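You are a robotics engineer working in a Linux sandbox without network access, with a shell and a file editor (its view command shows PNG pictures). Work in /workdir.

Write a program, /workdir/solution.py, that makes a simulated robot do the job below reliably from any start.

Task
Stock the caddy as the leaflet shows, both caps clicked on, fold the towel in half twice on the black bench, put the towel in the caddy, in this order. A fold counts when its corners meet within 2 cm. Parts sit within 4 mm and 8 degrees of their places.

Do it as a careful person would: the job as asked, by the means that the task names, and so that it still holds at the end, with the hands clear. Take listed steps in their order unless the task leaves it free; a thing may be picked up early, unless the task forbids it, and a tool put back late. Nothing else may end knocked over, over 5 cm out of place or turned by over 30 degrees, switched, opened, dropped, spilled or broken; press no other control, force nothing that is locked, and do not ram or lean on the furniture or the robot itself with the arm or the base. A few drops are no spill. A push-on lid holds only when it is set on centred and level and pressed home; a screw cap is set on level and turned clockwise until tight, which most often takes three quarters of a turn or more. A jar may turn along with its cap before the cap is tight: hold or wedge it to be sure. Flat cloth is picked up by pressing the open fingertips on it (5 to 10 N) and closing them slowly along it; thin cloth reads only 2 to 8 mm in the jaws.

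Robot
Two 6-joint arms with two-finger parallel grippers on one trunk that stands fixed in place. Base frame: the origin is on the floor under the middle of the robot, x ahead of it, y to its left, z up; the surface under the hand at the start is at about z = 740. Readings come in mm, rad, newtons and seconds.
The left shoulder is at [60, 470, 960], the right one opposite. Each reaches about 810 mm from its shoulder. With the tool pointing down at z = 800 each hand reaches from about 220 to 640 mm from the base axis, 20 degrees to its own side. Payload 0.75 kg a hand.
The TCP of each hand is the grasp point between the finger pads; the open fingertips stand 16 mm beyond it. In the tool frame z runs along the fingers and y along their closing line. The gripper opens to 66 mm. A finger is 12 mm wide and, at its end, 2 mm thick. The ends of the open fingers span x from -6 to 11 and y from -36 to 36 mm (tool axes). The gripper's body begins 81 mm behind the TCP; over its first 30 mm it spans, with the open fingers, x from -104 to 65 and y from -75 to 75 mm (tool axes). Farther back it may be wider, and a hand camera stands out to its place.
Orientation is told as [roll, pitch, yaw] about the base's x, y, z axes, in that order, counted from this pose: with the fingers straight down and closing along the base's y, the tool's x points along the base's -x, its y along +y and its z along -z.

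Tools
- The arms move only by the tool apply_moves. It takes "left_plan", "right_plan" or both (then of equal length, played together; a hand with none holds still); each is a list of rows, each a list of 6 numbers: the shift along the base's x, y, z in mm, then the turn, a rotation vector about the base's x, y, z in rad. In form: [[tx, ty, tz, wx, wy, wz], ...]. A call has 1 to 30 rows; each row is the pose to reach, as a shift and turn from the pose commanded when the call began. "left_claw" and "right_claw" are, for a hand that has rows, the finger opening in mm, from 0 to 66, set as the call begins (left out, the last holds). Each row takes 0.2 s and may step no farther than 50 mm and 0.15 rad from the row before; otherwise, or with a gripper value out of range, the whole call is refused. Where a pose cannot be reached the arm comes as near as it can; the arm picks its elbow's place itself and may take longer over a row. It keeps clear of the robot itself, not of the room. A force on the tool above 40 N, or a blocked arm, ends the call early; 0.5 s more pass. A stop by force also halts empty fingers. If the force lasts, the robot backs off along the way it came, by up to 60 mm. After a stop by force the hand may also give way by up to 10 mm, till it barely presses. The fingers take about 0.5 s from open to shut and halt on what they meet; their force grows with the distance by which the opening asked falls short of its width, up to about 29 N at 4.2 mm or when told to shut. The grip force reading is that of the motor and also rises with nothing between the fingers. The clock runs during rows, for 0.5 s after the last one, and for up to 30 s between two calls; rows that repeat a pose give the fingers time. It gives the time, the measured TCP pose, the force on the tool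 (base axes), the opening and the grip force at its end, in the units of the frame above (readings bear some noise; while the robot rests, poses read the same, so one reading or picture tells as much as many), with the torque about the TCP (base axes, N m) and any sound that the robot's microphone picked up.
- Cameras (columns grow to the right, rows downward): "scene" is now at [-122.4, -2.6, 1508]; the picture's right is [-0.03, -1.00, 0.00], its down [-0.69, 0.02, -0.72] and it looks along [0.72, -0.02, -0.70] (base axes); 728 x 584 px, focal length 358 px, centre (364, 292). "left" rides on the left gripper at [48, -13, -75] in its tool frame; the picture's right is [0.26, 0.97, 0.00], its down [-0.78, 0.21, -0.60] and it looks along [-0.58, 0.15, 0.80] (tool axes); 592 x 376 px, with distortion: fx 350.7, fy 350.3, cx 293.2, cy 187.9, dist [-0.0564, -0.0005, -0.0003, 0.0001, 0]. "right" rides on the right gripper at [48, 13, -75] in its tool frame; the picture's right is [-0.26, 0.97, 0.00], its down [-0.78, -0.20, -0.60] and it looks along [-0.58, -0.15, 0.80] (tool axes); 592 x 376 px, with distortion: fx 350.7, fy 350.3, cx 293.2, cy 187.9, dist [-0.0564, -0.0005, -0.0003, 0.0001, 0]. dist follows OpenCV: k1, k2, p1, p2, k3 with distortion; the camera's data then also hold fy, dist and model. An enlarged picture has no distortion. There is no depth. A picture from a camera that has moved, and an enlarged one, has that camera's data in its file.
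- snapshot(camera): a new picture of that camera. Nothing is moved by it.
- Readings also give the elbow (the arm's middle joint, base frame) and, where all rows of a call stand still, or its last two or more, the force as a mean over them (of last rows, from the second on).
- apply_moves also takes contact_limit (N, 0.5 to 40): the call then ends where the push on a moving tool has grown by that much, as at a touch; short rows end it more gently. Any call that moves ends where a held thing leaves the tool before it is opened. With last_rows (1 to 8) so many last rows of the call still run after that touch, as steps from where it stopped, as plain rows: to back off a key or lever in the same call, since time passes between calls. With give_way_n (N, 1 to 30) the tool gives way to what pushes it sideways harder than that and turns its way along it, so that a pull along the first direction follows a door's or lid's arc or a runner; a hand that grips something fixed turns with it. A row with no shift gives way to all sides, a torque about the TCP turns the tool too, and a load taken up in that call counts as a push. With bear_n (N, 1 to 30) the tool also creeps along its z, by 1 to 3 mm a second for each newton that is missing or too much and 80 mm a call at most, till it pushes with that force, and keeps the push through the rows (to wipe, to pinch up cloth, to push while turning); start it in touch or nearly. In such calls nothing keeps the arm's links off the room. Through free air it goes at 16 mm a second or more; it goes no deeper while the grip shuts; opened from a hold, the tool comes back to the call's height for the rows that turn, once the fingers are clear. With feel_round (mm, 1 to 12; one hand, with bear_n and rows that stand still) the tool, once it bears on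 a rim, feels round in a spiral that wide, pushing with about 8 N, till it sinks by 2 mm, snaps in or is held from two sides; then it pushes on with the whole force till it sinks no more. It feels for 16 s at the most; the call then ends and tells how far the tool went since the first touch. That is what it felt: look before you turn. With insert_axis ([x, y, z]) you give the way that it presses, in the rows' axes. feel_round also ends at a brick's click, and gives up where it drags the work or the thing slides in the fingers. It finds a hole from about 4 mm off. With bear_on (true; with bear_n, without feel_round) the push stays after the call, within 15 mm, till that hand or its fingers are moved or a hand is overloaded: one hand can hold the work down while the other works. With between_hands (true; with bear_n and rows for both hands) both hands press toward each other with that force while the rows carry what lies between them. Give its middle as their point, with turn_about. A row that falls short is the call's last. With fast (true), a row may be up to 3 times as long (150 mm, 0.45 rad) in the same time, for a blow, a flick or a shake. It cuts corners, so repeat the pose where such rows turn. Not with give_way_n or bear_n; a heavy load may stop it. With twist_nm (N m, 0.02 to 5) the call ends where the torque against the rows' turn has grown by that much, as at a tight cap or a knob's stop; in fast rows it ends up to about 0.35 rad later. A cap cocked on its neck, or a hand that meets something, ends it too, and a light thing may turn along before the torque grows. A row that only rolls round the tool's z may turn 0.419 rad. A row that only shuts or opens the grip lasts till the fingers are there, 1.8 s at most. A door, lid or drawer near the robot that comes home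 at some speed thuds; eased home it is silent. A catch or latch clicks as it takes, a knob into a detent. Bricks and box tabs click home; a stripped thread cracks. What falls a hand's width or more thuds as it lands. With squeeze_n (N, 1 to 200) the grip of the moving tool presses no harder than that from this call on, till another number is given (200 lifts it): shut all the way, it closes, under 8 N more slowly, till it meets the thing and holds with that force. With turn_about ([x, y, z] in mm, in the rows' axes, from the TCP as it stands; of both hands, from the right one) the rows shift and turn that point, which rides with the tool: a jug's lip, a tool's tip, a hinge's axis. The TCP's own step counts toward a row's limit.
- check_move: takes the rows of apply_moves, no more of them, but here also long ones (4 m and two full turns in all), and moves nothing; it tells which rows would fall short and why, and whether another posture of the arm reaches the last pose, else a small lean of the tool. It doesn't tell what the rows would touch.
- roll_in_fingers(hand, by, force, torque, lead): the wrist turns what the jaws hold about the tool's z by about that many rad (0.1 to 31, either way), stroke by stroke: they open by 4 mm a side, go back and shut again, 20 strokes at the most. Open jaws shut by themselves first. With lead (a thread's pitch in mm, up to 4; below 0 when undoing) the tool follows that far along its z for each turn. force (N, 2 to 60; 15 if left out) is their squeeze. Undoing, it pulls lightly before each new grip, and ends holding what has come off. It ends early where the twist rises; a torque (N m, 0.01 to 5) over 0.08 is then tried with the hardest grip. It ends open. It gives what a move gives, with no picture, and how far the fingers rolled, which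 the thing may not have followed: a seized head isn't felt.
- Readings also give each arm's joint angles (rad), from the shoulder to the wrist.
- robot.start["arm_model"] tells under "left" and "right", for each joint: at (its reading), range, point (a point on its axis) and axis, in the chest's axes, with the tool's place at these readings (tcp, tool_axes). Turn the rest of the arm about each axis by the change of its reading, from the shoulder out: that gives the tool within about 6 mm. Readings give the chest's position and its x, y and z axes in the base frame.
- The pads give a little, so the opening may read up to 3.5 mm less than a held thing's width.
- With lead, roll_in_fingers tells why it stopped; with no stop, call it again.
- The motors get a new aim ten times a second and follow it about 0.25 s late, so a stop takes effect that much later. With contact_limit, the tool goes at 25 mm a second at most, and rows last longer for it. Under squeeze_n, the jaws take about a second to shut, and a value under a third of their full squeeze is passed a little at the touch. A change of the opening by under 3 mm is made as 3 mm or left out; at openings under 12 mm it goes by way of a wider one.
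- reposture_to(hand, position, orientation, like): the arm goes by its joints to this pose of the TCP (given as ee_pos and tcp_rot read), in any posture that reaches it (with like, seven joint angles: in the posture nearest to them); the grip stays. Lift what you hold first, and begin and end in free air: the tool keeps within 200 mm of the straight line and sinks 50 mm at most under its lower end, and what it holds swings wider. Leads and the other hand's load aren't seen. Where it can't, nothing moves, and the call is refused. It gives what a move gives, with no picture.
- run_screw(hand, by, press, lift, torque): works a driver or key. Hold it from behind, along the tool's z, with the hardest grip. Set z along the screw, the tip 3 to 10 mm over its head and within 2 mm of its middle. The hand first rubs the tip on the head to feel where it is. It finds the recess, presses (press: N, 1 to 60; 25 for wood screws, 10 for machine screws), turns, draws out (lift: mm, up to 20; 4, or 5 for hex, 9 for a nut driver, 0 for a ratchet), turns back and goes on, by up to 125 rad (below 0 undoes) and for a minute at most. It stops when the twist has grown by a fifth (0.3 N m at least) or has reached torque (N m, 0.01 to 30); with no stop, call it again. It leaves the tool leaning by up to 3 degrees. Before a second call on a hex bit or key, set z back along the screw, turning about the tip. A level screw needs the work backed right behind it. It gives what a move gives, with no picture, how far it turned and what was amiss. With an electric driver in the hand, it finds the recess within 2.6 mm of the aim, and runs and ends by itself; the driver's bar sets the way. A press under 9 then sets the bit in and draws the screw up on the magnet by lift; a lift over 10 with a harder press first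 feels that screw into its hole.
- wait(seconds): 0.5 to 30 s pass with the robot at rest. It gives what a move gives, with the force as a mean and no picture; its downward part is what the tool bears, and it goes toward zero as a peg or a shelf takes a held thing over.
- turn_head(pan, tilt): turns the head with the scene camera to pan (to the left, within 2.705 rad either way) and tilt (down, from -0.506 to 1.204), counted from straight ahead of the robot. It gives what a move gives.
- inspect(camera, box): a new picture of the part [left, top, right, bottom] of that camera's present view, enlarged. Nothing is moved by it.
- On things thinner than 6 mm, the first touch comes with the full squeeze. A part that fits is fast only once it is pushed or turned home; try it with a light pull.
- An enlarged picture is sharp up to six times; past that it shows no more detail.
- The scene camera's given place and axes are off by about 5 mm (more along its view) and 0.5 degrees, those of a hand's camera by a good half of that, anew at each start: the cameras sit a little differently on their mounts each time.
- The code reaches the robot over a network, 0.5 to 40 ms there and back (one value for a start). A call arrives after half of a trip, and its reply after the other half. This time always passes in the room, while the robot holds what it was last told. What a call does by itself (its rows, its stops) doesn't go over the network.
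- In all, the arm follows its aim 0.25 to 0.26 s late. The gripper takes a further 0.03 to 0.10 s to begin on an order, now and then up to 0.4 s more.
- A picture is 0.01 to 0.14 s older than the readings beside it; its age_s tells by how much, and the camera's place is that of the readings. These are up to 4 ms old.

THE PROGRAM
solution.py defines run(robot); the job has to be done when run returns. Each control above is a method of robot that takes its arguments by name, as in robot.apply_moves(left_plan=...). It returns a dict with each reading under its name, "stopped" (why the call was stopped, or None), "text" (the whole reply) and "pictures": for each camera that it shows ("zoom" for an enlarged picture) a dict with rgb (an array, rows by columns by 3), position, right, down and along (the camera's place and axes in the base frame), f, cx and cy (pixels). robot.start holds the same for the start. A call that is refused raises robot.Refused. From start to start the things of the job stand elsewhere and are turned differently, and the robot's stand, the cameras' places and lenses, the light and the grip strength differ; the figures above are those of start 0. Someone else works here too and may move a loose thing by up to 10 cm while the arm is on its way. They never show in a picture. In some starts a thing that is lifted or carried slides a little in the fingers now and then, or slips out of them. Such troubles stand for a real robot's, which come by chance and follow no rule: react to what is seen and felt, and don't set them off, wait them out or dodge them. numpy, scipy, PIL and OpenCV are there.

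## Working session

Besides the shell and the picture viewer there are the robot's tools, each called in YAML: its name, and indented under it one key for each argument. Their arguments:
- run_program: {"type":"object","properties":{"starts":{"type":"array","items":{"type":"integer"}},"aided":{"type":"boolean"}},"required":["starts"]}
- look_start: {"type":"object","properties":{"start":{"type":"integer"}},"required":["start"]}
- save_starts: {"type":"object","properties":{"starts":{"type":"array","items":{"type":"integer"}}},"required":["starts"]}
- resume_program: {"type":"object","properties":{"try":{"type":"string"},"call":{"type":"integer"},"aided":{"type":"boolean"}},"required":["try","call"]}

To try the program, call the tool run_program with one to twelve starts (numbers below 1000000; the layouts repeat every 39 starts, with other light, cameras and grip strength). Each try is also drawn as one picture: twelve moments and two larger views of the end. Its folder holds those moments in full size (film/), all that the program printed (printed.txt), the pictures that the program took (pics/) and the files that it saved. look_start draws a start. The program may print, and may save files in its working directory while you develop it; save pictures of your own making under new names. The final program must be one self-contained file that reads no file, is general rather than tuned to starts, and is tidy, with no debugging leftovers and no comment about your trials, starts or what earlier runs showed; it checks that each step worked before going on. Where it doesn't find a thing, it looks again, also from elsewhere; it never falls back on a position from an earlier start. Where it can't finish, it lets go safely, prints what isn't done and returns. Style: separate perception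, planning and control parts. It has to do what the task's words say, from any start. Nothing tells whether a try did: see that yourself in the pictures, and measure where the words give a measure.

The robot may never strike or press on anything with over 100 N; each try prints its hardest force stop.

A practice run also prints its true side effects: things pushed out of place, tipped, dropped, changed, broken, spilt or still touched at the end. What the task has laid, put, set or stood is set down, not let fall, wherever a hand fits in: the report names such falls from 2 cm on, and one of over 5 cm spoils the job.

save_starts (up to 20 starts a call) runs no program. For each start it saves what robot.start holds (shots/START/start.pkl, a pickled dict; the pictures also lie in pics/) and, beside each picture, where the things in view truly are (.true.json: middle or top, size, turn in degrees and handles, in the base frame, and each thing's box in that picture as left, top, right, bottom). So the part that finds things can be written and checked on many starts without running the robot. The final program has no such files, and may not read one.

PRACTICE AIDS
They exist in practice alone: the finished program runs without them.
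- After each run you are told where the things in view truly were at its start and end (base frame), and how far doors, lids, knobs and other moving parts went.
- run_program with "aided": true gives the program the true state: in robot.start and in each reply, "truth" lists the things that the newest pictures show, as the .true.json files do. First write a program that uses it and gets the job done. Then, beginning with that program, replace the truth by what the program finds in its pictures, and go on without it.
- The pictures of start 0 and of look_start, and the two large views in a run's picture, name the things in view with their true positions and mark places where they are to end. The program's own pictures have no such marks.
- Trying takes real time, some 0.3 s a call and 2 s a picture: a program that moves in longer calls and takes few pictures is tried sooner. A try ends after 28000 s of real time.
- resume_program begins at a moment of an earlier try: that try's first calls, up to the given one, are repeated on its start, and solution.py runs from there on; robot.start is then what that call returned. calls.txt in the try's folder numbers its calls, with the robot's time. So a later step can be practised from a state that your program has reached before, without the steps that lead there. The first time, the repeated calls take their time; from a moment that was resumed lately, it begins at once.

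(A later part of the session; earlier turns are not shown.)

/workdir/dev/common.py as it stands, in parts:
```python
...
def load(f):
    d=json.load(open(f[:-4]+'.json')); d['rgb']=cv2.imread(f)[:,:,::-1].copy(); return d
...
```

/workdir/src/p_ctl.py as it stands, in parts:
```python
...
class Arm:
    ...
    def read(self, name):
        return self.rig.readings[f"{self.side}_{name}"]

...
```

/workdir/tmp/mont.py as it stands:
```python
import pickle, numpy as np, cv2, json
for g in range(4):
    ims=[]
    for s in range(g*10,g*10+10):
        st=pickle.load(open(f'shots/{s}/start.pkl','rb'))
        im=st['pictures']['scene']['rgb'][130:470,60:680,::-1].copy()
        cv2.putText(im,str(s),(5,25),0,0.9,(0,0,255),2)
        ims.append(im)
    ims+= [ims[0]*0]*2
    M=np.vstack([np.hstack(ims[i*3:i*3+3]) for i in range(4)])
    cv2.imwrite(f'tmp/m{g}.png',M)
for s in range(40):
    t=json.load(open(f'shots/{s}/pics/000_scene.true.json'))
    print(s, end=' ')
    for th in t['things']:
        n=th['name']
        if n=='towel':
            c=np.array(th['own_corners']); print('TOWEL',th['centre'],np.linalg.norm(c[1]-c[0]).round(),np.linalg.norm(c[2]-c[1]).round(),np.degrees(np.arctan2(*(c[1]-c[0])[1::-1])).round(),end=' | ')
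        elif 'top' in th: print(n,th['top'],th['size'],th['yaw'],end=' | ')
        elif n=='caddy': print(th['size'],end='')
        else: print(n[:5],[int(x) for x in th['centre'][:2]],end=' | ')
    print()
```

```bash
cd /workdir && sed -n '/RES stocked/,/RES F1/p' runs/077_start2001/log.txt | grep -v "^check\|^track\|^scene caddy\|^towel" | cut -c1-230 | head -70
```

```text
RES stocked 440 414 315
 # 433 445.9 apply L [374.8, 126.1, 771.9] F [1.5, -1.2, 2.8] op 39.9 R [394.2, -197.3, 776.4] F [2.1, 1.3, 3.8] op 39.7 {'left_claw': 40.0, 'right_claw': 40.0} 
 # 434 447.1 apply L [372.9, 129.8, 768.8] F [6.8, -6.9, -4.9] op 39.9 R [392.7, -198.5, 775.9] F [2.3, 3.3, -1.0] op 39.7  
 # 435 448.2 apply L [374.4, 129.4, 773.5] F [4.5, -5.4, -5.1] op 39.9  
settled 2 [14.55, 1.65]
edge left [372.9, 140.7, 746.0] d 12.26
edge right [395.6, -201.8, 746.0] d -1.93
RES sh -12.3 1.9
 # 438 450.8 apply L [512.8, 141.3, 767.6] F [-7.5, 5.9, 3.1] op 53.8 R [547.5, -219.9, 770.5] F [-9.6, -5.5, 1.7] op 53.8 {'left_claw': 54.0, 'right_claw': 54.0} 
 # 439 452.0 apply L [514.5, 140.3, 767.9] F [12.9, -9.3, -3.8] op 53.8 R [551.1, -215.9, 774.7] F [-0.8, -1.2, -4.1] op 53.8  
 # 440 453.1 apply L [515.5, 139.7, 772.3] F [12.8, -9.6, -4.3] op 53.8  
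settled 2 [16.18, 1.31]
edge left [524.4, 166.9, 746.0] d -4.08
edge right [550.6, -236.1, 746.0] d 1.95
 # 443 454.3 apply L [518.9, 135.7, 778.4] F [-8.5, 6.6, 1.0] op 53.8 R [550.5, -215.9, 773.4] F [12.6, 7.1, -4.2] op 53.8  
 # 444 455.4 apply L [517.9, 131.9, 774.9] F [3.1, -1.9, 2.5] op 53.8 R [549.9, -218.3, 771.9] F [10.3, 4.5, -4.0] op 53.8  
 # 445 456.6 apply L [515.2, 133.5, 773.7] F [5.4, -4.2, -0.2] op 53.8  
settled 3 [17.74, 1.27]
 # 446 457.7 apply L [512.6, 135.9, 760.5] F [-10.0, 6.4, 9.4] op 53.5 R [550.2, -220.1, 762.2] F [-11.7, -7.1, 3.0] op 53.8  
 # 447 459.2 apply L [512.4, 136.0, 760.7] F [-7.5, 4.4, 6.1] op 53.8 R [553.7, -218.0, 759.0] F [-7.3, -4.1, 5.3] op 53.5 {'bear_n': 3.0, 'insert_axis': [0.0, 0.0, -1.0]} 
pressed [-12.39, -12.4, -2.3] [3.47, -0.43, -4.0]
 # 448 466.1 apply L [515.3, 139.7, 758.6] F [-6.0, 4.4, 6.2] op 0.0 R [555.0, -215.4, 758.2] F [0.4, -0.8, 7.2] op 6.7 {'squeeze_n': 6, 'bear_n': 3.0, 'insert_axis': [0.0, 0.0, -1.0], 'left_claw': 0.0, 'right_claw': 0.0} 
 # 449 467.0 apply L [515.4, 139.7, 758.6] F [-4.5, 4.3, 6.9] op 0.0 R [555.0, -215.5, 758.2] F [-0.4, -0.2, 7.5] op 6.7 {'left_claw': 0.0, 'right_claw': 0.0, 'squeeze_n': 200, 'bear_n': 3.0, 'insert_axis': [0.0, 0.0, -1.0]} 
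 # 450 468.7 apply L [501.3, 130.4, 774.1] F [13.5, -9.4, -4.3] op 0.0 R [549.8, -217.4, 773.1] F [-1.1, -0.6, -6.0] op 4.2  
RES op 0.0 4.2
 # 451 469.8 apply L [506.5, 127.5, 763.3] F [-9.2, 7.2, 4.0] op 0.0 R [554.8, -215.0, 762.4] F [-11.9, -5.1, 2.9] op 4.2  
 # 452 471.1 apply R [555.3, -214.1, 762.3] F [-7.9, -4.2, 2.1] op 54.2 {'right_claw': 54.0} 
 # 453 472.6 apply R [552.1, -257.7, 779.6] F [13.5, 9.1, -5.1] op 54.2  
 # 454 474.0 apply R [550.6, -267.3, 812.5] F [-0.9, 0.5, -4.3] op 60.1 {'right_claw': 60.0} 
 # 455 475.1 apply L [505.7, 127.7, 762.0] F [-12.9, 8.8, 3.0] op 53.8 {'left_claw': 54.0} 
 # 456 476.6 apply L [499.0, 179.7, 778.4] F [11.7, -9.1, -3.5] op 53.8  
 # 457 478.0 apply L [496.7, 182.4, 809.8] F [1.0, -0.5, -4.9] op 59.6 {'left_claw': 60.0} 
 # 458 482.9 apply R [336.6, -482.3, 1029.1] F [6.8, 0.1, 2.5] op 60.1  
 # 459 483.6 repos R [337.3, -482.6, 1034.7] F [-4.5, -1.0, -4.7] op 60.1 {'hand': 'right'} 
 # 460 488.4 apply L [337.6, 467.1, 1028.7] F [5.9, -0.6, 1.8] op 59.6  
 # 461 489.2 repos L [337.8, 466.2, 1032.7] F [0.0, 0.2, -5.3] op 59.6 {'hand': 'left'} 
RES FAIL 461 the fingers did not catch the towel cleanly
PICF 462
 # 466 494.8 apply L [355.8, 126.1, 775.7] F [-1.1, 1.4, 3.1] op 39.7 R [412.0, -199.5, 776.2] F [0.6, 0.4, 3.3] op 40.1 {'left_claw': 40.0, 'right_claw': 40.0} 
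 # 467 495.9 apply L [355.8, 125.2, 775.6] F [-0.8, 1.3, -3.4] op 39.7  
 # 468 497.1 apply L [356.5, 124.5, 776.5] F [0.6, -2.1, -5.3] op 39.7  
settled 2 [13.33, 1.96]
edge left [353.4, 135.2, 746.0] d 12.43
edge right [413.0, -203.0, 746.0] d -1.12
RES sh -12.4 1.1
 # 471 499.3 apply L [491.5, 153.1, 771.1] F [-10.2, 6.8, 3.0] op 53.8 R [552.8, -205.9, 773.1] F [-5.7, -3.3, 2.6] op 54.2 {'left_claw': 54.0, 'right_claw': 54.0} 
 # 472 500.5 apply L [495.9, 149.5, 775.0] F [-0.2, -0.6, -4.4] op 53.8 R [554.5, -204.8, 773.4] F [-13.3, -7.4, 2.6] op 54.2  
 # 473 501.6 apply L [493.5, 147.7, 778.3] F [3.8, -1.1, -3.8] op 53.8 R [553.5, -203.5, 774.4] F [-3.4, -1.0, -3.4] op 54.2  
settled 2 [16.62, 2.08]
edge left [501.2, 176.6, 746.0] d -3.26
edge right [556.0, -219.6, 746.0] d -2.38
 # 476 502.8 apply L [493.7, 144.8, 773.9] F [-9.9, 8.2, 2.1] op 53.8 R [557.6, -200.0, 775.7] F [-5.6, -2.9, 2.4] op 54.2  
 # 477 504.0 apply L [494.1, 144.4, 773.9] F [-6.8, 4.3, 1.4] op 53.8 R [554.4, -200.7, 772.7] F [4.0, 0.8, 2.3] op 54.2  
 # 478 505.1 apply L [494.2, 144.3, 774.0] F [-0.3, 0.2, 0.2] op 53.8  
settled 3 [16.4, 0.84]
 # 479 506.2 apply L [494.2, 144.5, 764.6] F [-5.2, 3.1, 3.1] op 53.8 R [552.8, -200.8, 761.0] F [-6.0, -3.6, 2.9] op 54.2  
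 # 480 507.8 apply L [496.4, 143.1, 759.8] F [-7.5, 5.4, 10.5] op 53.3 R [555.2, -199.6, 758.6] F [-7.8, -3.5, 9.4] op 54.0 {'bear_n': 6.0, 'insert_axis': [0.0, 0.0, -1.0]} 
pressed [-6.51, -15.07, -3.2] [0.55, 1.59, -4.4]
 # 481 513.5 apply L [501.3, 143.3, 758.6] F [3.3, -3.0, 9.4] op 5.0 R [557.8, -198.8, 758.3] F [-1.7, -1.5, 8.6] op 5.9 {'squeeze_n': 6, 'bear_n': 6.0, 'insert_axis': [0.0, 0.0, -1.0], 'left_claw': 0.0, 'right_claw': 0.0} 
 # 482 514.4 apply L [501.4, 143.3, 758.6] F [4.4, -2.9, 8.7] op 4.2 R [557.9, -198.7, 758.3] F [-3.2, -1.5, 8.3] op 4.6 {'left_claw': 0.0, 'right_claw': 0.0, 'squeeze_n': 200, 'bear_n': 6.0, 'insert_axis': [0.0, 0.0, -1.0]} 
 # 483 515.5 apply L [486.6, 133.1, 774.7] F [0.3, 0.0, -5.2] op 4.2 R [552.3, -202.3, 771.9] F [-0.2, -0.9, -4.8] op 4.6  
RES op 4.2 4.6
 # 484 516.2 repos L [491.7, 129.6, 782.2] F [0.4, 0.7, -4.3] op 4.2 {'hand': 'left'} 
 # 485 517.0 repos R [558.5, -199.3, 780.4] F [0.0, 0.8, -5.0] op 4.6 {'hand': 'right'} 
 # 486 521.1 apply L [571.3, 277.5, 909.6] F [10.0, -4.3, -2.3] op 4.0 R [577.5, -32.8, 903.6] F [-11.3, -12.6, -0.3] op 4.4  
 # 487 526.4 apply L [394.9, 266.8, 814.8] F [1.3, -1.7, 3.4] op 4.0 R [414.6, -31.9, 809.4] F [1.1, 3.4, 2.8] op 4.4  ['left hand out of reach, approached as far as the arm can: row 23 (row 23: joint 4, 6 at its end (1 is at the 
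 # 488 527.7 apply R [414.6, -31.9, 809.0] F [1.5, 1.6, 2.6] op 24.4 {'right_claw': 24.0} 
 # 489 529.4 apply R [388.6, -79.1, 841.9] F [2.7, 9.3, -4.6] op 24.4  
 # 490 530.7 apply R [389.5, -77.5, 880.9] F [-0.7, -0.7, -4.7] op 60.5 {'right_claw': 60.0} 
 # 491 531.8 apply L [394.1, 267.1, 814.1] F [0.5, 0.1, 3.6] op 23.9 {'left_claw': 24.0} 
```

```bash
cd /workdir && cat dev/mont.py | head -30; cat dev/pm.sh; ls runs/077_start2019/p | tail -32 | grep png | tr '\n' ' '; sed -n '/RES stocked/,/RES F1/p' runs/077_start2019/log.txt | grep -v "^check\|^track\|^scene caddy\|^towel" | cut -c1-230 | head -70
```

```text
import sys,cv2,numpy as np,glob
def mont(files,out,cols=3,w=600,label=True):
    ims=[]
    for f in files:
        im=cv2.imread(f) if isinstance(f,str) else f
        im=cv2.resize(im,(w,int(im.shape[0]*w/im.shape[1])),interpolation=cv2.INTER_AREA)
        if label and isinstance(f,str): cv2.putText(im,f.replace('runs/','').replace('pics/','')[-32:-4],(4,16),0,0.5,(0,255,255),1)
        ims.append(im)
    H=max(i.shape[0] for i in ims); ims=[np.pad(i,((0,H-i.shape[0]),(0,0),(0,0))) for i in ims]
    while len(ims)%cols: ims.append(ims[0]*0)
    cv2.imwrite(out,np.vstack([np.hstack(ims[i:i+cols]) for i in range(0,len(ims),cols)]))
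if __name__=='__main__': mont(sys.argv[3:],'/workdir/tmp/m.png',int(sys.argv[1]),int(sys.argv[2]))
#!/bin/bash
# dev/pm.sh RUN TAG out [cols width] : montage of zooms logged with TAG, ordered by variant
cd /workdir
for d in runs/$1_*; do v=$(grep -m1 VARIANT $d/log.txt | awk '{printf "%02d",$2}'); for n in $(grep "^$2" $d/log.txt | awk '{printf "%03d\n",$2}'); do echo $v $(ls $d/p/${n}_*.png); done; done | sort -s -k1,1 | cut -d' ' -f2 > tmp/l
python3 dev/mont.py ${4:-4} ${5:-400} $(cat tmp/l); cp tmp/m.png tmp/$3.png
464_left.png 466_left.png 474_zoom.png 483_zoom.png 484_zoom.png 485_zoom.png 486_zoom.png 487_zoom.png 499_zoom.png 500_zoom.png 501_zoom.png 502_zoom.png 503_zoom.png 507_right.png 523_zoom.png 524_zoom.png RES stocked 393 413 317
 # 427 399.6 apply L [249.4, 146.5, 778.4] F [0.3, 0.8, 2.8] op 40.0 R [249.7, -183.1, 780.9] F [0.4, 1.3, 2.3] op 39.8 {'left_claw': 40.0, 'right_claw': 40.0} 
 # 428 400.3 apply R [249.7, -185.2, 777.6] F [0.1, 1.6, 2.6] op 39.8  
settled 1 [1.88, 0.66]
edge left [248.4, 149.8, 746.0] d 1.18
edge right [251.5, -187.3, 746.0] d -1.77
RES sh -1.2 1.8
 # 431 402.9 apply L [397.5, 156.6, 770.2] F [-4.5, 3.2, 2.5] op 54.1 R [402.2, -215.2, 771.4] F [-5.7, -4.5, 3.0] op 53.7 {'left_claw': 54.0, 'right_claw': 54.0} 
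 # 432 403.8 apply L [401.7, 151.9, 773.6] F [-0.9, 1.3, -4.1] op 54.1 R [407.7, -210.0, 775.4] F [-3.3, -2.7, -0.7] op 53.7  
 # 433 404.5 apply L [401.1, 152.2, 775.8] F [7.3, -7.4, -3.6] op 54.1 R [406.2, -207.8, 775.5] F [5.8, 4.0, -4.2] op 53.7  
settled 2 [1.49, 1.8]
edge left [401.0, 170.5, 746.0] d -1.53
edge right [405.0, -227.9, 746.0] d -0.05
 # 436 405.3 apply L [399.9, 154.4, 770.9] F [-5.0, 5.2, 2.0] op 54.1 R [405.1, -209.6, 774.3] F [2.3, 1.5, 0.5] op 53.7  
 # 437 406.0 apply L [400.1, 152.4, 771.0] F [-1.5, 0.2, -1.7] op 54.1  
 # 438 406.8 apply L [400.3, 151.5, 771.2] F [4.5, -2.9, -2.2] op 54.1  
settled 3 [1.86, 1.46]
 # 439 407.7 apply L [400.3, 151.3, 762.3] F [-0.1, 0.2, 4.2] op 54.1 R [404.4, -208.4, 763.8] F [-4.0, -2.1, 3.1] op 53.7  
 # 440 409.2 apply L [400.3, 151.4, 761.6] F [-0.4, 0.7, 7.4] op 54.1 R [405.8, -207.6, 759.5] F [-4.0, -2.4, 8.1] op 53.6 {'bear_n': 3.0, 'insert_axis': [0.0, 0.0, -1.0]} 
pressed [-0.05, -0.57, -1.4] [0.02, 1.83, -3.5]
 # 441 414.7 apply L [398.4, 150.0, 761.0] F [-4.5, 4.0, 6.7] op 4.9 R [410.0, -206.9, 762.6] F [0.2, -0.8, 5.5] op 13.8 {'squeeze_n': 6, 'bear_n': 3.0, 'insert_axis': [0.0, 0.0, -1.0], 'left_claw': 0.0, 'right_claw': 0.0} 
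 # 442 416.1 apply L [398.4, 149.9, 761.0] F [-2.6, 1.6, 6.6] op 4.1 R [409.8, -206.6, 762.6] F [2.2, 3.1, 5.5] op 10.5 {'left_claw': 0.0, 'right_claw': 0.0, 'squeeze_n': 200, 'bear_n': 3.0, 'insert_axis': [0.0, 0.0, -1.0]} 
 # 443 417.2 apply L [396.1, 149.5, 781.0] F [2.2, -3.5, -4.7] op 4.1 R [402.6, -207.3, 783.2] F [-0.3, 1.2, -3.9] op 3.9  
RES op 4.1 3.9
 # 444 418.0 repos L [398.0, 147.4, 785.5] F [0.2, -0.3, -5.0] op 3.9 {'hand': 'left'} 
 # 445 418.7 repos R [409.5, -202.9, 787.8] F [-1.7, 0.8, -3.8] op 3.7 {'hand': 'right'} 
 # 446 422.9 apply L [570.9, 326.0, 906.3] F [1.4, -1.8, 2.9] op 3.2 R [568.9, -25.1, 902.6] F [-10.7, -10.8, -0.1] op 3.6  
 # 447 427.2 apply L [343.6, 328.4, 761.6] F [2.7, -0.4, 3.0] op 3.2 R [345.2, -24.1, 762.9] F [3.3, 4.7, 4.6] op 4.6  
 # 448 428.4 apply R [346.0, -24.9, 763.5] F [2.0, -0.8, 5.3] op 22.4 {'right_claw': 24.0} 
 # 449 430.1 apply R [309.2, -73.4, 787.3] F [1.6, 8.0, -4.1] op 23.6  
 # 450 431.4 apply R [310.2, -74.4, 820.1] F [1.8, 5.1, -5.4] op 59.7 {'right_claw': 60.0} 
 # 451 432.5 apply L [342.5, 329.2, 761.0] F [1.5, -1.3, 3.0] op 23.8 {'left_claw': 24.0} 
 # 452 434.3 apply L [308.5, 377.6, 786.6] F [1.3, -3.6, -6.8] op 24.5  
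 # 453 435.6 apply L [308.8, 380.2, 820.7] F [-0.1, -0.3, -5.8] op 60.4 {'left_claw': 60.0} 
 # 454 440.9 apply R [340.0, -479.5, 1029.3] F [-5.8, 1.4, -3.0] op 59.7  
 # 455 446.2 apply L [339.5, 479.4, 1030.2] F [-5.5, -1.6, -4.1] op 60.4  
RES is 415 153
RES F1 [4.0, -21.0] [-31.0, -23.0]
```

```bash
cd /workdir && cat src/k_kin.py; python3 - <<'P'
import json,glob
last=None
for f in sorted(glob.glob('runs/077_start2001/p/*.json')):
    r=json.load(open(f))['readings']; j=r['left_joint angles']
    if last is None or max(abs(a-b) for a,b in zip(j,last))>0.6: print(f[-16:],r['left_ee_pos'],j); last=j
P
grep -n "^ # 3[3-6][0-9] \|FAIL\|^grasp\|^miss" runs/077_start2001/log.txt | sed -n '/# 330/,/FAIL/p' | cut -c1-250
```

```text
# ======================================================================
# Planning
# ======================================================================

class Chain:
    """Kinematics of one arm, and how its soft joints trail their aim."""

    MOVING = [0, 1, 3, 4, 5, 6]

    def __init__(self, start, side):
        model = start["arm_model"][side]
        origin, axes = np.array(start["chest position"]), np.array(start["chest axes"])
        self.home = np.array(model["at"])[self.MOVING]
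        self.limits = np.array(model["range"])[self.MOVING]
        self.points = np.array(model["point"])[self.MOVING] @ axes + origin
        self.axes = [unit(a) for a in np.array(model["axis"])[self.MOVING] @ axes]
        self.tcp = np.array(model["tcp"]) @ axes + origin
        self.tool = turn(turn_of((np.array(model["tool_axes"]) @ axes).T))
        self.shoulder = self.points[1]
        self.hand_length = norm(self.tcp - self.points[4])
        self.length = norm(self.points[2] - self.shoulder) + norm(self.points[4] - self.points[2])

    def stretch(self, position, rotation):
        """How far the wrist is from the shoulder at this pose, as a share of the arm's length."""
        return norm(position - self.hand_length * rotation[:, 2] - self.shoulder) / self.length

    def least_lean(self, point):
        """How far the tool has to lean away from the shoulder to reach a point with ease."""
        leans, offset = np.arange(-0.3, 1.2, 0.02), point - self.shoulder
        wrist = np.hypot(norm(offset[:2]) - self.hand_length * np.sin(leans), offset[2] + self.hand_length * np.cos(leans))
        return min(leans[wrist < 0.95 * self.length], default=np.inf)

    def leaning(self, tips, yaw, tilt=np.eye(3), toward=None):
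        """Tool axes at this yaw and tilt that lean no more than it takes to get the fingertips to a point.

        They lean toward the given heading, or else toward the yaw, which keeps both fingertips level.
        """
        hinge = np.cross(along(yaw if toward is None else toward), UP)
        choices = [tilt @ turn(lean * hinge) @ tool_axes(yaw) for lean in np.arange(0, 1.0, 0.02)]
        return min(choices, key=lambda axes: max(0.955, self.stretch(tips - fingertip(axes), axes)))

    def reaching(self, tips, yaw):
        """Like leaning, but straight away from the shoulder, where the arm's readings err alike."""
        return self.leaning(tips, yaw, toward=self.outward(tips))

    def outward(self, point):
        return heading(point - self.shoulder)

    def forward(self, joints):
        """TCP, tool axes and Jacobian at these joint angles."""
        rot, shift, points, axes = np.eye(3), np.zeros(3), [], []
        for point, axis, angle in zip(self.points, self.axes, joints - self.home):
            points.append(rot @ point + shift)
            axes.append(rot @ axis)
            step = turn(axis * angle)
            shift = shift + rot @ (point - step @ point)
            rot = rot @ step
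        tcp, axes = rot @ self.tcp + shift, np.array(axes)
        return tcp, rot @ self.tool, np.vstack([np.cross(axes, tcp - np.array(points)).T, axes.T])

    def inverse(self, position, rotation, joints):
        """Joint angles for a pose, found from a nearby posture."""
        joints = np.array(joints, float)
        outward = position - self.hand_length * rotation[:, 2] - self.shoulder
        position = position - outward * max(0.0, 1 - 0.992 * self.length / norm(outward))
        for _ in range(25):
            tcp, axes, jacobian = self.forward(joints)
            error = np.r_[position - tcp, 200 * turn_of(rotation @ axes.T)]
            if np.abs(error).max() < 0.03:
                break
            jacobian[3:] *= 200
            step = np.linalg.solve(jacobian.T @ jacobian + 25 * np.eye(6), jacobian.T @ error)
            joints = np.clip(joints + step * min(1.0, 0.4 / np.abs(step).max()), *self.limits.T)
        return joints

    def trailing(self, position):
        """Per joint: its sag under gravity, and half the width of its friction band."""
        radius = norm((position - self.shoulder)[:2])
        sag = vec(0, 1.5 + 0.036 * radius, 9.5, 0, 1.5, 0)
        band = vec(4.5, 0.5 + 0.024 * radius, 8.5, 2.5, 2.0, 4.0)
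        return sag / 1000, band / 1000


p/001_scene.json [306.8, 734.2, 978.2] [-0.819, 0.059, 0.0, 1.775, -0.002, 1.335, -0.815]
/p/006_zoom.json [340.3, 478.7, 1029.1] [-0.03, -0.255, 0.0, 1.946, -0.002, 1.447, -0.033]
/p/009_left.json [485.2, 61.7, 874.9] [0.798, 0.782, 0.0, 0.997, -0.106, 1.154, 0.447]
p/012_right.json [340.8, 480.0, 1031.8] [-0.033, -0.253, 0.0, 1.937, -0.002, 1.456, -0.038]
/p/021_left.json [451.0, 412.7, 838.4] [0.145, 0.197, 0.0, 2.182, 0.007, 0.4, -0.003]
/p/030_left.json [456.1, -40.0, 813.7] [0.911, 1.004, 0.0, 0.801, -0.002, 0.984, 0.003]
/p/040_zoom.json [339.9, 479.7, 1030.0] [-0.035, -0.257, 0.0, 1.946, 0.0, 1.449, -0.038]
/p/079_left.json [344.7, 435.0, 836.1] [0.126, -0.073, 0.0, 2.574, -0.01, 0.283, 0.01]
/p/092_left.json [363.2, 420.2, 765.1] [-0.023, 0.298, 0.0, 2.449, -2.105, -0.333, 1.213]
/p/096_zoom.json [340.6, 465.0, 1030.6] [-0.042, -0.253, 0.0, 1.943, -3.058, -1.454, 3.053]
/p/100_left.json [348.1, 427.6, 835.2] [0.129, -0.058, 0.0, 2.56, -3.056, -0.281, 3.06]
/p/111_left.json [441.4, -45.0, 803.2] [0.911, 0.99, 0.0, 0.867, -3.053, -0.929, 3.054]
/p/119_zoom.json [340.0, 463.7, 1031.0] [-0.038, -0.258, 0.0, 1.948, -3.054, -1.45, 3.054]
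/p/161_left.json [347.4, 347.6, 834.0] [0.384, 0.003, 0.0, 2.492, -3.044, -0.284, 3.042]
/p/172_left.json [444.1, -43.8, 787.0] [0.909, 1.016, 0.0, 0.876, -3.06, -0.892, 3.058]
/p/180_zoom.json [338.3, 464.8, 1032.2] [-0.042, -0.265, 0.0, 1.95, -3.056, -1.454, 3.051]
/p/219_left.json [665.4, 222.6, 836.9] [0.375, 0.813, 0.0, 1.206, -3.04, -0.45, 3.042]
/p/247_zoom.json [338.5, 464.9, 1031.5] [-0.042, -0.262, 0.0, 1.948, -3.058, -1.456, 3.051]
/p/289_left.json [537.2, 261.8, 832.0] [0.389, 0.534, 0.0, 1.637, -3.044, -0.621, 3.04]
/p/308_left.json [441.9, -45.7, 786.2] [0.913, 1.023, 0.0, 0.859, -3.056, -0.908, 3.056]
/p/318_zoom.json [339.1, 464.6, 1031.0] [-0.042, -0.257, 0.0, 1.946, -3.056, -1.457, 3.054]
/p/355_left.json [597.6, 349.2, 829.7] [0.197, 0.627, 0.0, 1.471, -3.042, -0.703, 3.044]
/p/366_zoom.json [338.8, 463.9, 1028.6] [-0.042, -0.251, 0.0, 1.95, -3.053, -1.457, 3.051]
/p/370_left.json [607.7, 348.5, 830.5] [0.197, 0.653, 0.0, 1.421, -3.049, -0.723, 3.046]
/p/389_left.json [442.7, -45.3, 784.2] [0.911, 1.033, 0.0, 0.846, -3.061, -0.918, 3.056]
/p/398_zoom.json [339.1, 463.3, 1028.9] [-0.038, -0.25, 0.0, 1.946, -3.054, -1.459, 3.054]
/p/436_left.json [374.4, 129.4, 773.5] [0.798, 0.661, 0.0, 1.585, -3.06, -0.909, 2.386]
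/p/441_left.json [515.5, 139.7, 772.3] [0.6, 0.986, 0.0, 0.941, -3.061, -1.223, 2.192]
/p/462_zoom.json [337.8, 466.2, 1032.7] [-0.052, -0.267, 0.0, 1.95, -3.047, -1.456, 3.053]
/p/469_left.json [356.5, 124.5, 776.5] [0.833, 0.628, 0.0, 1.635, -3.054, -0.881, 2.492]
/p/497_zoom.json [342.0, 467.4, 1034.1] [-0.049, -0.251, 0.0, 1.93, -3.06, -1.463, 3.053]
/p/505_left.json [464.9, -72.5, 782.3] [0.913, 1.061, 0.0, 0.857, -3.053, -0.679, 3.051]
/p/509_left.json [466.3, 305.7, 777.1] [0.339, 0.567, 0.0, 1.754, -3.002, -0.787, 3.053]
/p/528_zoom.json [340.8, 461.3, 1030.8] [-0.03, -0.253, 0.0, 1.943, -3.056, -1.454, 3.058]
```

```bash
cd /workdir && cat src/m_plan.py | sed -n 1,125p; sed -n '/    def planner/,/def is_covered/p' src/q_parts.py; python3 - <<'P'
import json,glob
for d in sorted(glob.glob('runs/06[7-9]*')+glob.glob('runs/07*')):
    m={}
    for f in glob.glob(d+'/p/*.json'):
        r=json.load(open(f))['readings']
        for s in ('left','right'):
            j=r[s+'_joint angles']
            if j[5]<m.get(s,(9,))[0]: m[s]=(j[5],r[s+'_ee_pos'],f[-14:-5])
    if any(v[0]<0.2 for v in m.values()): print(d,{k:v for k,v in m.items() if v[0]<0.2})
P
```

```text
STAND_FRONT, STAND_TOP = 190.0, 835.0
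FULL_STRETCH = 0.968


def fingertip(rotation):
    """From the TCP to the lowest point between the fingertips."""
    return rotation @ vec(2.5 + 5.5 * np.clip(-6 * rotation[2, 0], -1, 1), 0, 16)


def hand_points(opening):
    """Points on the fingers, the gripper's body and the cameras, in the tool frame."""
    points = []
    for z in (16, 11, 5, -3, -13, -25, -40, -55, -70):
        back, front = np.interp(z, [-70, -55, 16], [-20, -30, -3]), np.interp(z, [-70, -55, -20, 16], [20, 27, 16, 8])
        for y in (opening / 2, opening / 2 + np.interp(z, [-42, 16], [25, 2])):
            points += [(x, side * y, z) for x in (back, (back + front) / 2, front) for side in (-1, 1)]
    points += [(x, y, -81) for x in (-40, -5, 30) for y in range(-75, 76, 25)]
    points += [(x, y, z) for x, z in ((52, -72), (62, -76), (66, -86), (52, -100), (38, -86)) for y in (-25, 0, 25)]
    points += [(x, y, -88) for x in (-104, -75) for y in (-21, 21)]
    return np.array(points, float)


def part_points(kind, foot):
    return foot + edge_ring(np.zeros(3), kind.solid.radius, 12)[:, :3]


class Obstacles:
    """What stands on the bench, as upright posts."""

    def __init__(self):
        self.posts = np.zeros((0, 4))

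    def add(self, tops, radius):
        tops = np.reshape(tops, (-1, 3))
        self.posts = np.vstack([self.posts, np.c_[tops, np.full(len(tops), radius)]])

    def add_part(self, kind, foot):
        for cloud in kind.solid.clouds:
            self.add(foot + cloud[:, 2].max() * UP, np.linalg.norm(cloud[:, :2], axis=1).max())

    def add_caddy(self, pose):
        self.add(pose(RIM_EDGES[::4, :3]), 6.0)
        self.add(pose([WELL, THICK_PEG, THIN_PEG]), 38.0)
        self.add(pose([at_height(THICK_PEG, 88), at_height(THIN_PEG, 110)]), 20.0)

    def add_towel(self, towel, near):
        spots = at_height(near, towel.top) + grid(64, 64, 0, step=4.0)
        self.add([spot for spot in spots if 2 < towel.depth(spot) < 36], 3.0)

    def shift(self, by):
        self.posts[:, :3] += by
        return self

    def clearance(self, points):
        """The least distance of these points from the posts and the robot's stand."""
        middle = points.mean(0)[:2]
        span = np.linalg.norm(points[:, :2] - middle, axis=1).max()
        posts = self.posts[np.linalg.norm(self.posts[:, :2] - middle, axis=1) < span + 70]
        points = points[points[:, 2] < STAND_TOP + 40]
        aside = np.linalg.norm(points[:, None, :2] - posts[:, :2], axis=2) - posts[:, 3]
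        gaps = np.r_[np.c_[aside.ravel(), (points[:, None, 2] - posts[:, 2]).ravel()],
                     points[:, ::2] - [STAND_FRONT, STAND_TOP]]
        return float(np.min(np.linalg.norm(np.maximum(gaps, 0), axis=1) + np.minimum(gaps.max(1), 0), initial=30.0))


class Grasp:
    """How the hand stands to a part that rests with the given axes. Yaw and lean are counted as if
    the part stood upright; shift moves the grip off its middle."""

    def __init__(self, kind, yaw, lean, shift=0.0, rest=np.eye(3)):
        self.kind, self.yaw, self.lean, self.shift, self.cost = kind, yaw, lean, shift, 0.0
        upright = tool_axes(yaw, lean)
        pad = upright @ vec(2, 0, 4 if kind.tall else 9)
        self.rotation = rest @ upright
        self.offset = rest @ at_height(shift * along(yaw) - pad, kind.tips - fingertip(upright)[2])
        self.opening = min(66.0, kind.width + (22 if kind.tall else 16))
        self.floor = min(0.0, *((cloud @ rest[2]).min() for cloud in kind.solid.clouds))
        self.near = 44.0 if rest[2, 2] < 0.9 else max(20.0, kind.solid.height + 8 - kind.tips)
        self.hover = max(self.near + 15, 76 - kind.tips)

    def tcp(self, foot, rise=0.0):
        """The TCP at a part with this foot, drawn back along the fingers till it is higher by rise."""
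        return foot + self.offset + rise * self.rotation[:, 2] / self.rotation[2, 2]

    def clearance(self, foot, obstacles):
        points = hand_points(self.opening)
        hand = points @ self.rotation.T
        heights = hand[:, 2] + self.offset[2] - self.floor
        if heights.min() < 3:
            return 0.0
        swept = np.vstack([hand + self.tcp(foot, rise) for rise in (0, 15, 30, 50)])
        return min(heights[points[:, 2] < -60].min() - 6, obstacles.clearance(swept))

    def stretch(self, chain, foot):
        return max(chain.stretch(self.tcp(foot, rise), self.rotation) for rise in (0, self.hover))


def rank_grasps(chain, kind, pose, obstacles, options):
    """Of options, each a cost, a yaw, a lean and a shift: the grasps that are in reach and clear, the best first."""
    grasps, best = [], np.inf
    for cost, *shape in sorted(options):
        if cost >= best + 0.4 or cost == np.inf:
            break
        grasp = Grasp(kind, *shape, pose.axes)
        stretch = grasp.stretch(chain, pose.origin)
        clearance = grasp.clearance(pose.origin, obstacles) if stretch < FULL_STRETCH else 0.0
        if clearance > 2:
            grasp.cost = cost + 0.006 * max(0.0, 14 - clearance) ** 2 + 8 * max(0.0, stretch - 0.95)
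            grasps.append(grasp)
            best = min(best, grasp.cost)
    return sorted(grasps, key=lambda grasp: grasp.cost)


def plan_grasps(chain, kind, foot, obstacles, onward, shifts=(0.0,)):
    """Grasps of a standing part; onward(lean) is a lean's cost for what follows."""
    options = [(abs(lean) + onward(lean) + 0.2 * abs(swing) + 0.03 * abs(shift), chain.outward(foot) + swing, lean, shift)
               for lean in np.arange(-10, 28) * 0.04 for swing in np.radians(np.arange(-105, 106, 7.5)) for shift in shifts]
    return rank_grasps(chain, kind, Pose(foot), obstacles, options)


def plan_side_grasps(chain, kind, pose, obstacles, leans):
    """Grasps of a fallen part, with one of these leans for when it stands again."""
    options = []
    for lean in leans:
        for yaw in np.radians(np.arange(0, 360, 6)):
    def planner(self, arm, kind, onward, towel, shifts=(0.0,)):
        def plan(seen, foot):
            obstacles = self.obstacles()
            if seen[2] < towel.top - 3:
                obstacles.add_towel(towel, seen)
            return plan_grasps(arm.chain, kind, foot, obstacles.shift(foot - seen), onward, shifts)
        return plan

    # ---- bringing a part within reach

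    def is_covered(self, part, view):
runs/069_start1 {'left': (0.173, [308.7, -156.3, 802.7], '/052_left')}
runs/069_start27 {'left': (0.042, [419.7, -85.8, 766.5], '/131_left')}
runs/069_start37 {'left': (-0.194, [426.2, -112.3, 803.6], '/156_left')}
runs/069_start6 {'left': (0.136, [595.5, 143.0, 768.2], '/177_left')}
runs/070_start12 {'left': (-0.148, [361.9, 422.5, 766.8], '/092_left')}
runs/070_start5 {'left': (0.007, [405.3, -120.8, 811.1], '/237_left')}
runs/075_start2001 {'left': (-1.459, [341.2, 464.7, 1034.8], '147_right'), 'right': (0.169, [611.6, -449.4, 865.2], '/380_zoom')}
runs/076_start1004 {'right': (-0.052, [520.9, -210.8, 786.1], '437_right')}
runs/076_start2001 {'left': (0.009, [361.9, 422.0, 767.7], '/088_left'), 'right': (0.023, [606.8, -383.2, 852.6], '/658_zoom')}
runs/076_start2007 {'right': (-0.218, [297.1, -167.4, 774.7], '839_right')}
runs/076_start2012 {'left': (0.112, [323.1, -131.5, 770.3], '/089_left')}
runs/076_start29 {'right': (-1.457, [340.5, -457.4, 1033.8], '2052_zoom')}
runs/077_start1004 {'right': (0.073, [469.8, -176.3, 781.0], '354_right')}
runs/077_start2001 {'left': (-1.463, [342.0, 467.4, 1034.1], '/499_zoom')}
runs/077_start2018 {'left': (0.171, [388.4, 310.1, 767.3], '/096_left')}
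runs/077_start29 {'right': (-0.176, [441.1, -178.8, 783.2], '483_right')}
```

```bash
cd /workdir && cat > dev/ops.py <<'P'
import glob,re,ast,sys,numpy as np
def ops(l): return [float(x) for x in re.findall(r' op ([\d.]+)',l)]
F1=[];F2=[];F3=[]
for f in sorted(sum([glob.glob(f'/workdir/runs/{n}*/log.txt') for n in sys.argv[1:]],[])):
    L=open(f).read().split('\n'); cur=None; name=f.split('/')[-2].replace('start',''); prev=None
    for i,l in enumerate(L):
        if l.startswith('pressed'):
            c=[x for x in L[i+1:i+5] if x.startswith(' #')]
            cur=(ops(c[0]),ops(c[1]),ops(c[2]),l[8:])
        if l.startswith('RES F1'): F1.append((name,cur,[ast.literal_eval(x) for x in re.findall(r'\[[^\[\]]*\]',l)]))
        if l.startswith('RES 2 '): F2.append((name,cur,l[6:])); prev=l[6:]
        if l.startswith('RES W '): prev=l[6:]
        if l.startswith('RES 3 '): F3.append((name,cur,prev,l[6:]))
rows=[(c[1][k],c[0][k],c[2][k],n,'LR'[k],r[k]) for n,c,r in F1 if c and len(c[0])==2 for k in (0,1)]
print('F1 n',len(rows))
for lo,hi in ((0,3.5),(3.5,4.5),(4.5,5.5),(5.5,7),(7,9),(9,30)):
    for s in 'LR':
        a=np.array([r[5] for r in rows if lo<=r[0]<hi and r[4]==s]).reshape(-1,2)
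        if len(a): print(lo,hi,s,len(a),a.mean(0).round(1),a.std(0).round(1))
for r in sorted(rows):
    if abs(r[5][0]-3)>9 or abs(r[5][1]+11)>5 or r[0]>7: print(r)
print('F2')
for n,c,r in sorted(F2,key=lambda r:r[1][2]): print(n,c[0][0],c[1][0],c[2][0],r.replace('.0','').replace(', ',','))
P
python3 dev/ops.py 067 068 069 07
```

```text
F1 n 134
3.5 4.5 L 31 [  7.3 -13. ] [5.2 2.2]
3.5 4.5 R 38 [  1.1 -11.3] [2.8 1.7]
4.5 5.5 L 9 [  6.1 -11.7] [2.7 1.3]
4.5 5.5 R 6 [  1.7 -10.8] [3.2 2. ]
5.5 7 L 19 [  6.4 -13. ] [3.2 1.7]
5.5 7 R 10 [  0.7 -10.4] [1.8 1.9]
7 9 L 8 [  3.9 -11.8] [3.3 2.6]
7 9 R 11 [  2.1 -11.8] [2.5 1.5]
9 30 R 2 [-15.5 -16.5] [15.5  6.5]
(4.1, 4.9, 4.1, '077_2019', 'L', [4.0, -21.0])
(4.2, 5.0, 4.2, '077_2001', 'L', [31.0, -15.0])
(7.1, 7.1, 6.3, '072_62', 'L', [8.0, -18.0])
(7.2, 7.2, 4.0, '073_32', 'R', [6.0, -11.0])
(7.2, 7.2, 4.2, '077_2020', 'L', [4.0, -10.0])
(7.5, 7.8, 4.2, '070_28', 'L', [-1.0, -11.0])
(7.7, 7.7, 4.1, '072_66', 'R', [3.0, -12.0])
(7.8, 7.8, 4.1, '071_66', 'R', [2.0, -12.0])
(7.8, 8.1, 4.3, '070_12', 'L', [4.0, -12.0])
(8.0, 8.0, 4.2, '070_5', 'R', [4.0, -9.0])
(8.0, 8.0, 4.2, '077_2020', 'R', [5.0, -11.0])
(8.1, 8.1, 4.2, '075_2005', 'R', [5.0, -14.0])
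(8.1, 8.1, 4.4, '072_37', 'L', [8.0, -13.0])
(8.1, 8.1, 4.4, '073_26', 'R', [-1.0, -14.0])
(8.2, 8.2, 4.5, '073_29', 'L', [-1.0, -10.0])
(8.2, 8.3, 4.3, '075_2006', 'L', [6.0, -11.0])
(8.3, 8.3, 4.5, '077_2014', 'L', [3.0, -9.0])
(8.4, 8.4, 3.9, '073_28', 'R', [-1.0, -10.0])
(8.4, 8.4, 4.2, '073_9', 'R', [0.0, -12.0])
(8.6, 8.6, 4.2, '072_37', 'R', [1.0, -13.0])
(8.7, 8.7, 4.2, '075_2010', 'R', [-1.0, -12.0])
(9.0, 9.0, 4.3, '068_1004', 'R', [0.0, -10.0])
(10.5, 13.8, 3.9, '077_2019', 'R', [-31.0, -23.0])
F2
075_2007 19.8 8.6 5.8 15 [[1,3],[2,-10],[-3,-11]]
077_2007 15.0 8.3 5.8 12 [[0,2],[1,-10],[-2,-9]]
070_5 15.0 8.0 5.9 14 [[9,0],[4,-9],[5,-13]]
071_23 14.0 7.3 5.9 19 [[-14,0],[2,-10],[-11,-13]]
071_37 13.4 7.7 5.9 10 [[-1,1],[1,-9],[2,-8]]
071_54 15.1 7.3 6.0 15 [[1,-2],[1,-11],[5,-14]]
073_28 38.7 7.8 6.0 16 [[-6,6],[0,-9],[-11,-5]]
075_2009 13.2 7.0 6.0 17 [[-6,0],[5,-13],[2,-14]]
077_2017 20.2 8.3 6.0 15 [[-7,4],[-3,-10],[-9,-6]]
070_36 15.0 7.5 6.1 16 [[-9,-2],[2,-13],[-1,-15]]
071_66 14.5 7.7 6.1 17 [[-11,-1],[3,-11],[-5,-14]]
072_48 15.4 8.0 6.1 16 [[-9,-5],[-3,-10],[-3,-16]]
072_54 15.1 7.8 6.1 14 [[-8,-4],[-4,-10],[-3,-14]]
072_66 15.0 7.8 6.1 16 [[-9,-3],[3,-13],[-4,-15]]
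075_2000 16.0 8.4 6.1 11 [[1,1],[1,-10],[1,-8]]
075_2004 14.8 8.7 6.1 13 [[-5,7],[-3,-6],[-3,-3]]
075_2010 14.4 7.6 6.1 13 [[-10,-3],[-1,-12],[-2,-12]]
077_2016 15.0 8.2 6.1 17 [[-6,2],[1,-14],[-1,-11]]
077_2020 18.6 8.0 6.1 13 [[-1,2],[5,-10],[2,-10]]
070_1002 15.3 8.0 6.2 15 [[-8,-3],[0,-13],[-1,-15]]
070_12 28.1 7.6 6.2 16 [[-7,-4],[-3,-12],[-5,-15]]
070_3 13.7 7.4 6.2 12 [[-8,0],[0,-9],[-3,-11]]
071_15 15.4 8.5 6.2 12 [[-3,0],[-5,-11],[0,-8]]
072_15 14.5 8.1 6.2 14 [[0,-3],[-2,-10],[4,-13]]
072_37 14.5 8.1 6.2 12 [[-2,-2],[1,-12],[3,-11]]
073_12 14.3 8.1 6.2 11 [[-2,0],[1,-11],[3,-7]]
073_18 14.0 8.2 6.2 17 [[-13,0],[1,-10],[-10,-12]]
073_29 14.1 7.5 6.2 12 [[1,3],[4,-9],[-3,-6]]
073_36 14.6 7.8 6.2 13 [[-8,-4],[-3,-13],[-2,-13]]
075_2005 14.3 7.3 6.2 22 [[-17,-7],[4,-14],[-8,-16]]
075_2006 17.6 8.6 6.2 16 [[-9,2],[1,-10],[-5,-9]]
077_2006 19.4 8.6 6.2 14 [[-10,-3],[0,-10],[-6,-13]]
070_28 17.4 8.7 6.3 16 [[-9,5],[-4,-10],[-13,-7]]
071_1 15.6 7.5 6.3 19 [[-10,1],[3,-13],[-2,-12]]
071_27 14.1 7.1 6.3 19 [[-12,-1],[3,-12],[-2,-10]]
072_1 15.0 8.1 6.3 16 [[-8,-1],[3,-12],[-3,-14]]
072_27 14.7 8.2 6.3 14 [[-7,-5],[3,-11],[0,-14]]
068_1001 15.3 7.2 6.4 22 [[1,-7],[3,-14],[6,-21]]
068_1004 14.6 8.1 6.4 13 [[-9,1],[0,-9],[-4,-9]]
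070_1001 13.9 7.5 6.4 22 [[-3,-9],[6,-14],[3,-22]]
070_1004 14.0 8.3 6.4 14 [[-3,-4],[5,-11],[3,-14]]
070_6 27.0 9.5 6.4 13 [[-4,1],[3,-10],[0,-11]]
072_40 14.6 8.1 6.4 13 [[-3,-2],[2,-10],[2,-13]]
073_32 17.2 8.0 6.4 21 [[-11,0],[6,-12],[-6,-16]]
071_76 15.4 8.9 6.5 17 [[-9,-1],[4,-12],[-2,-13]]
072_76 14.6 9.5 6.5 18 [[-7,2],[6,-11],[-2,-10]]
073_21 15.1 9.4 6.5 17 [[-14,0],[-1,-11],[-7,-11]]
073_9 14.4 8.7 6.5 16 [[-10,1],[0,-12],[-6,-10]]
075_2008 16.4 8.7 6.5 13 [[-2,-2],[5,-11],[6,-12]]
077_2001 19.3 7.3 6.5 50 [[23,8],[4,-12],[-5,-34]]
077_2019 15.5 8.5 6.5 39 [[3,-6],[-32,-22],[0,-15]]
071_48 16.0 8.6 6.6 15 [[-13,-1],[-4,-10],[-7,-13]]
073_26 15.9 8.1 6.6 19 [[-4,-8],[1,-15],[4,-19]]
073_6 14.8 9.0 6.6 17 [[-9,2],[2,-11],[-4,-10]]
077_2014 15.5 9.7 6.6 14 [[-4,4],[2,-9],[-1,-8]]
077_29 35.4 8.3 6.6 14 [[-8,0],[1,-11],[-1,-10]]
071_40 15.1 8.4 6.7 13 [[3,1],[5,-11],[6,-11]]
071_62 13.9 8.0 6.7 18 [[-10,-4],[1,-12],[-6,-17]]
072_62 22.5 10.5 6.7 17 [[-2,2],[0,-15],[6,-1]]
071_9 14.4 9.1 6.8 13 [[-6,-1],[2,-10],[0,-13]]
072_9 15.2 9.9 6.8 15 [[-6,1],[3,-11],[-2,-11]]
073_35 12.2 7.9 6.8 13 [[-5,3],[1,-9],[-2,-10]]
077_1004 21.3 8.8 6.9 11 [[-1,0],[2,-11],[-3,-8]]
072_23 13.3 8.4 7.0 19 [[-15,-3],[2,-11],[-8,-16]]
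073_3 14.0 8.2 7.0 12 [[1,2],[-1,-8],[4,-10]]
070_29 19.8 11.4 10.2 20 [[-9,3],[3,-13],[4,-11]]
077_2015 25.4 12.4 11.5 38 [[-16,15],[8,-14],[3,-10]]
```

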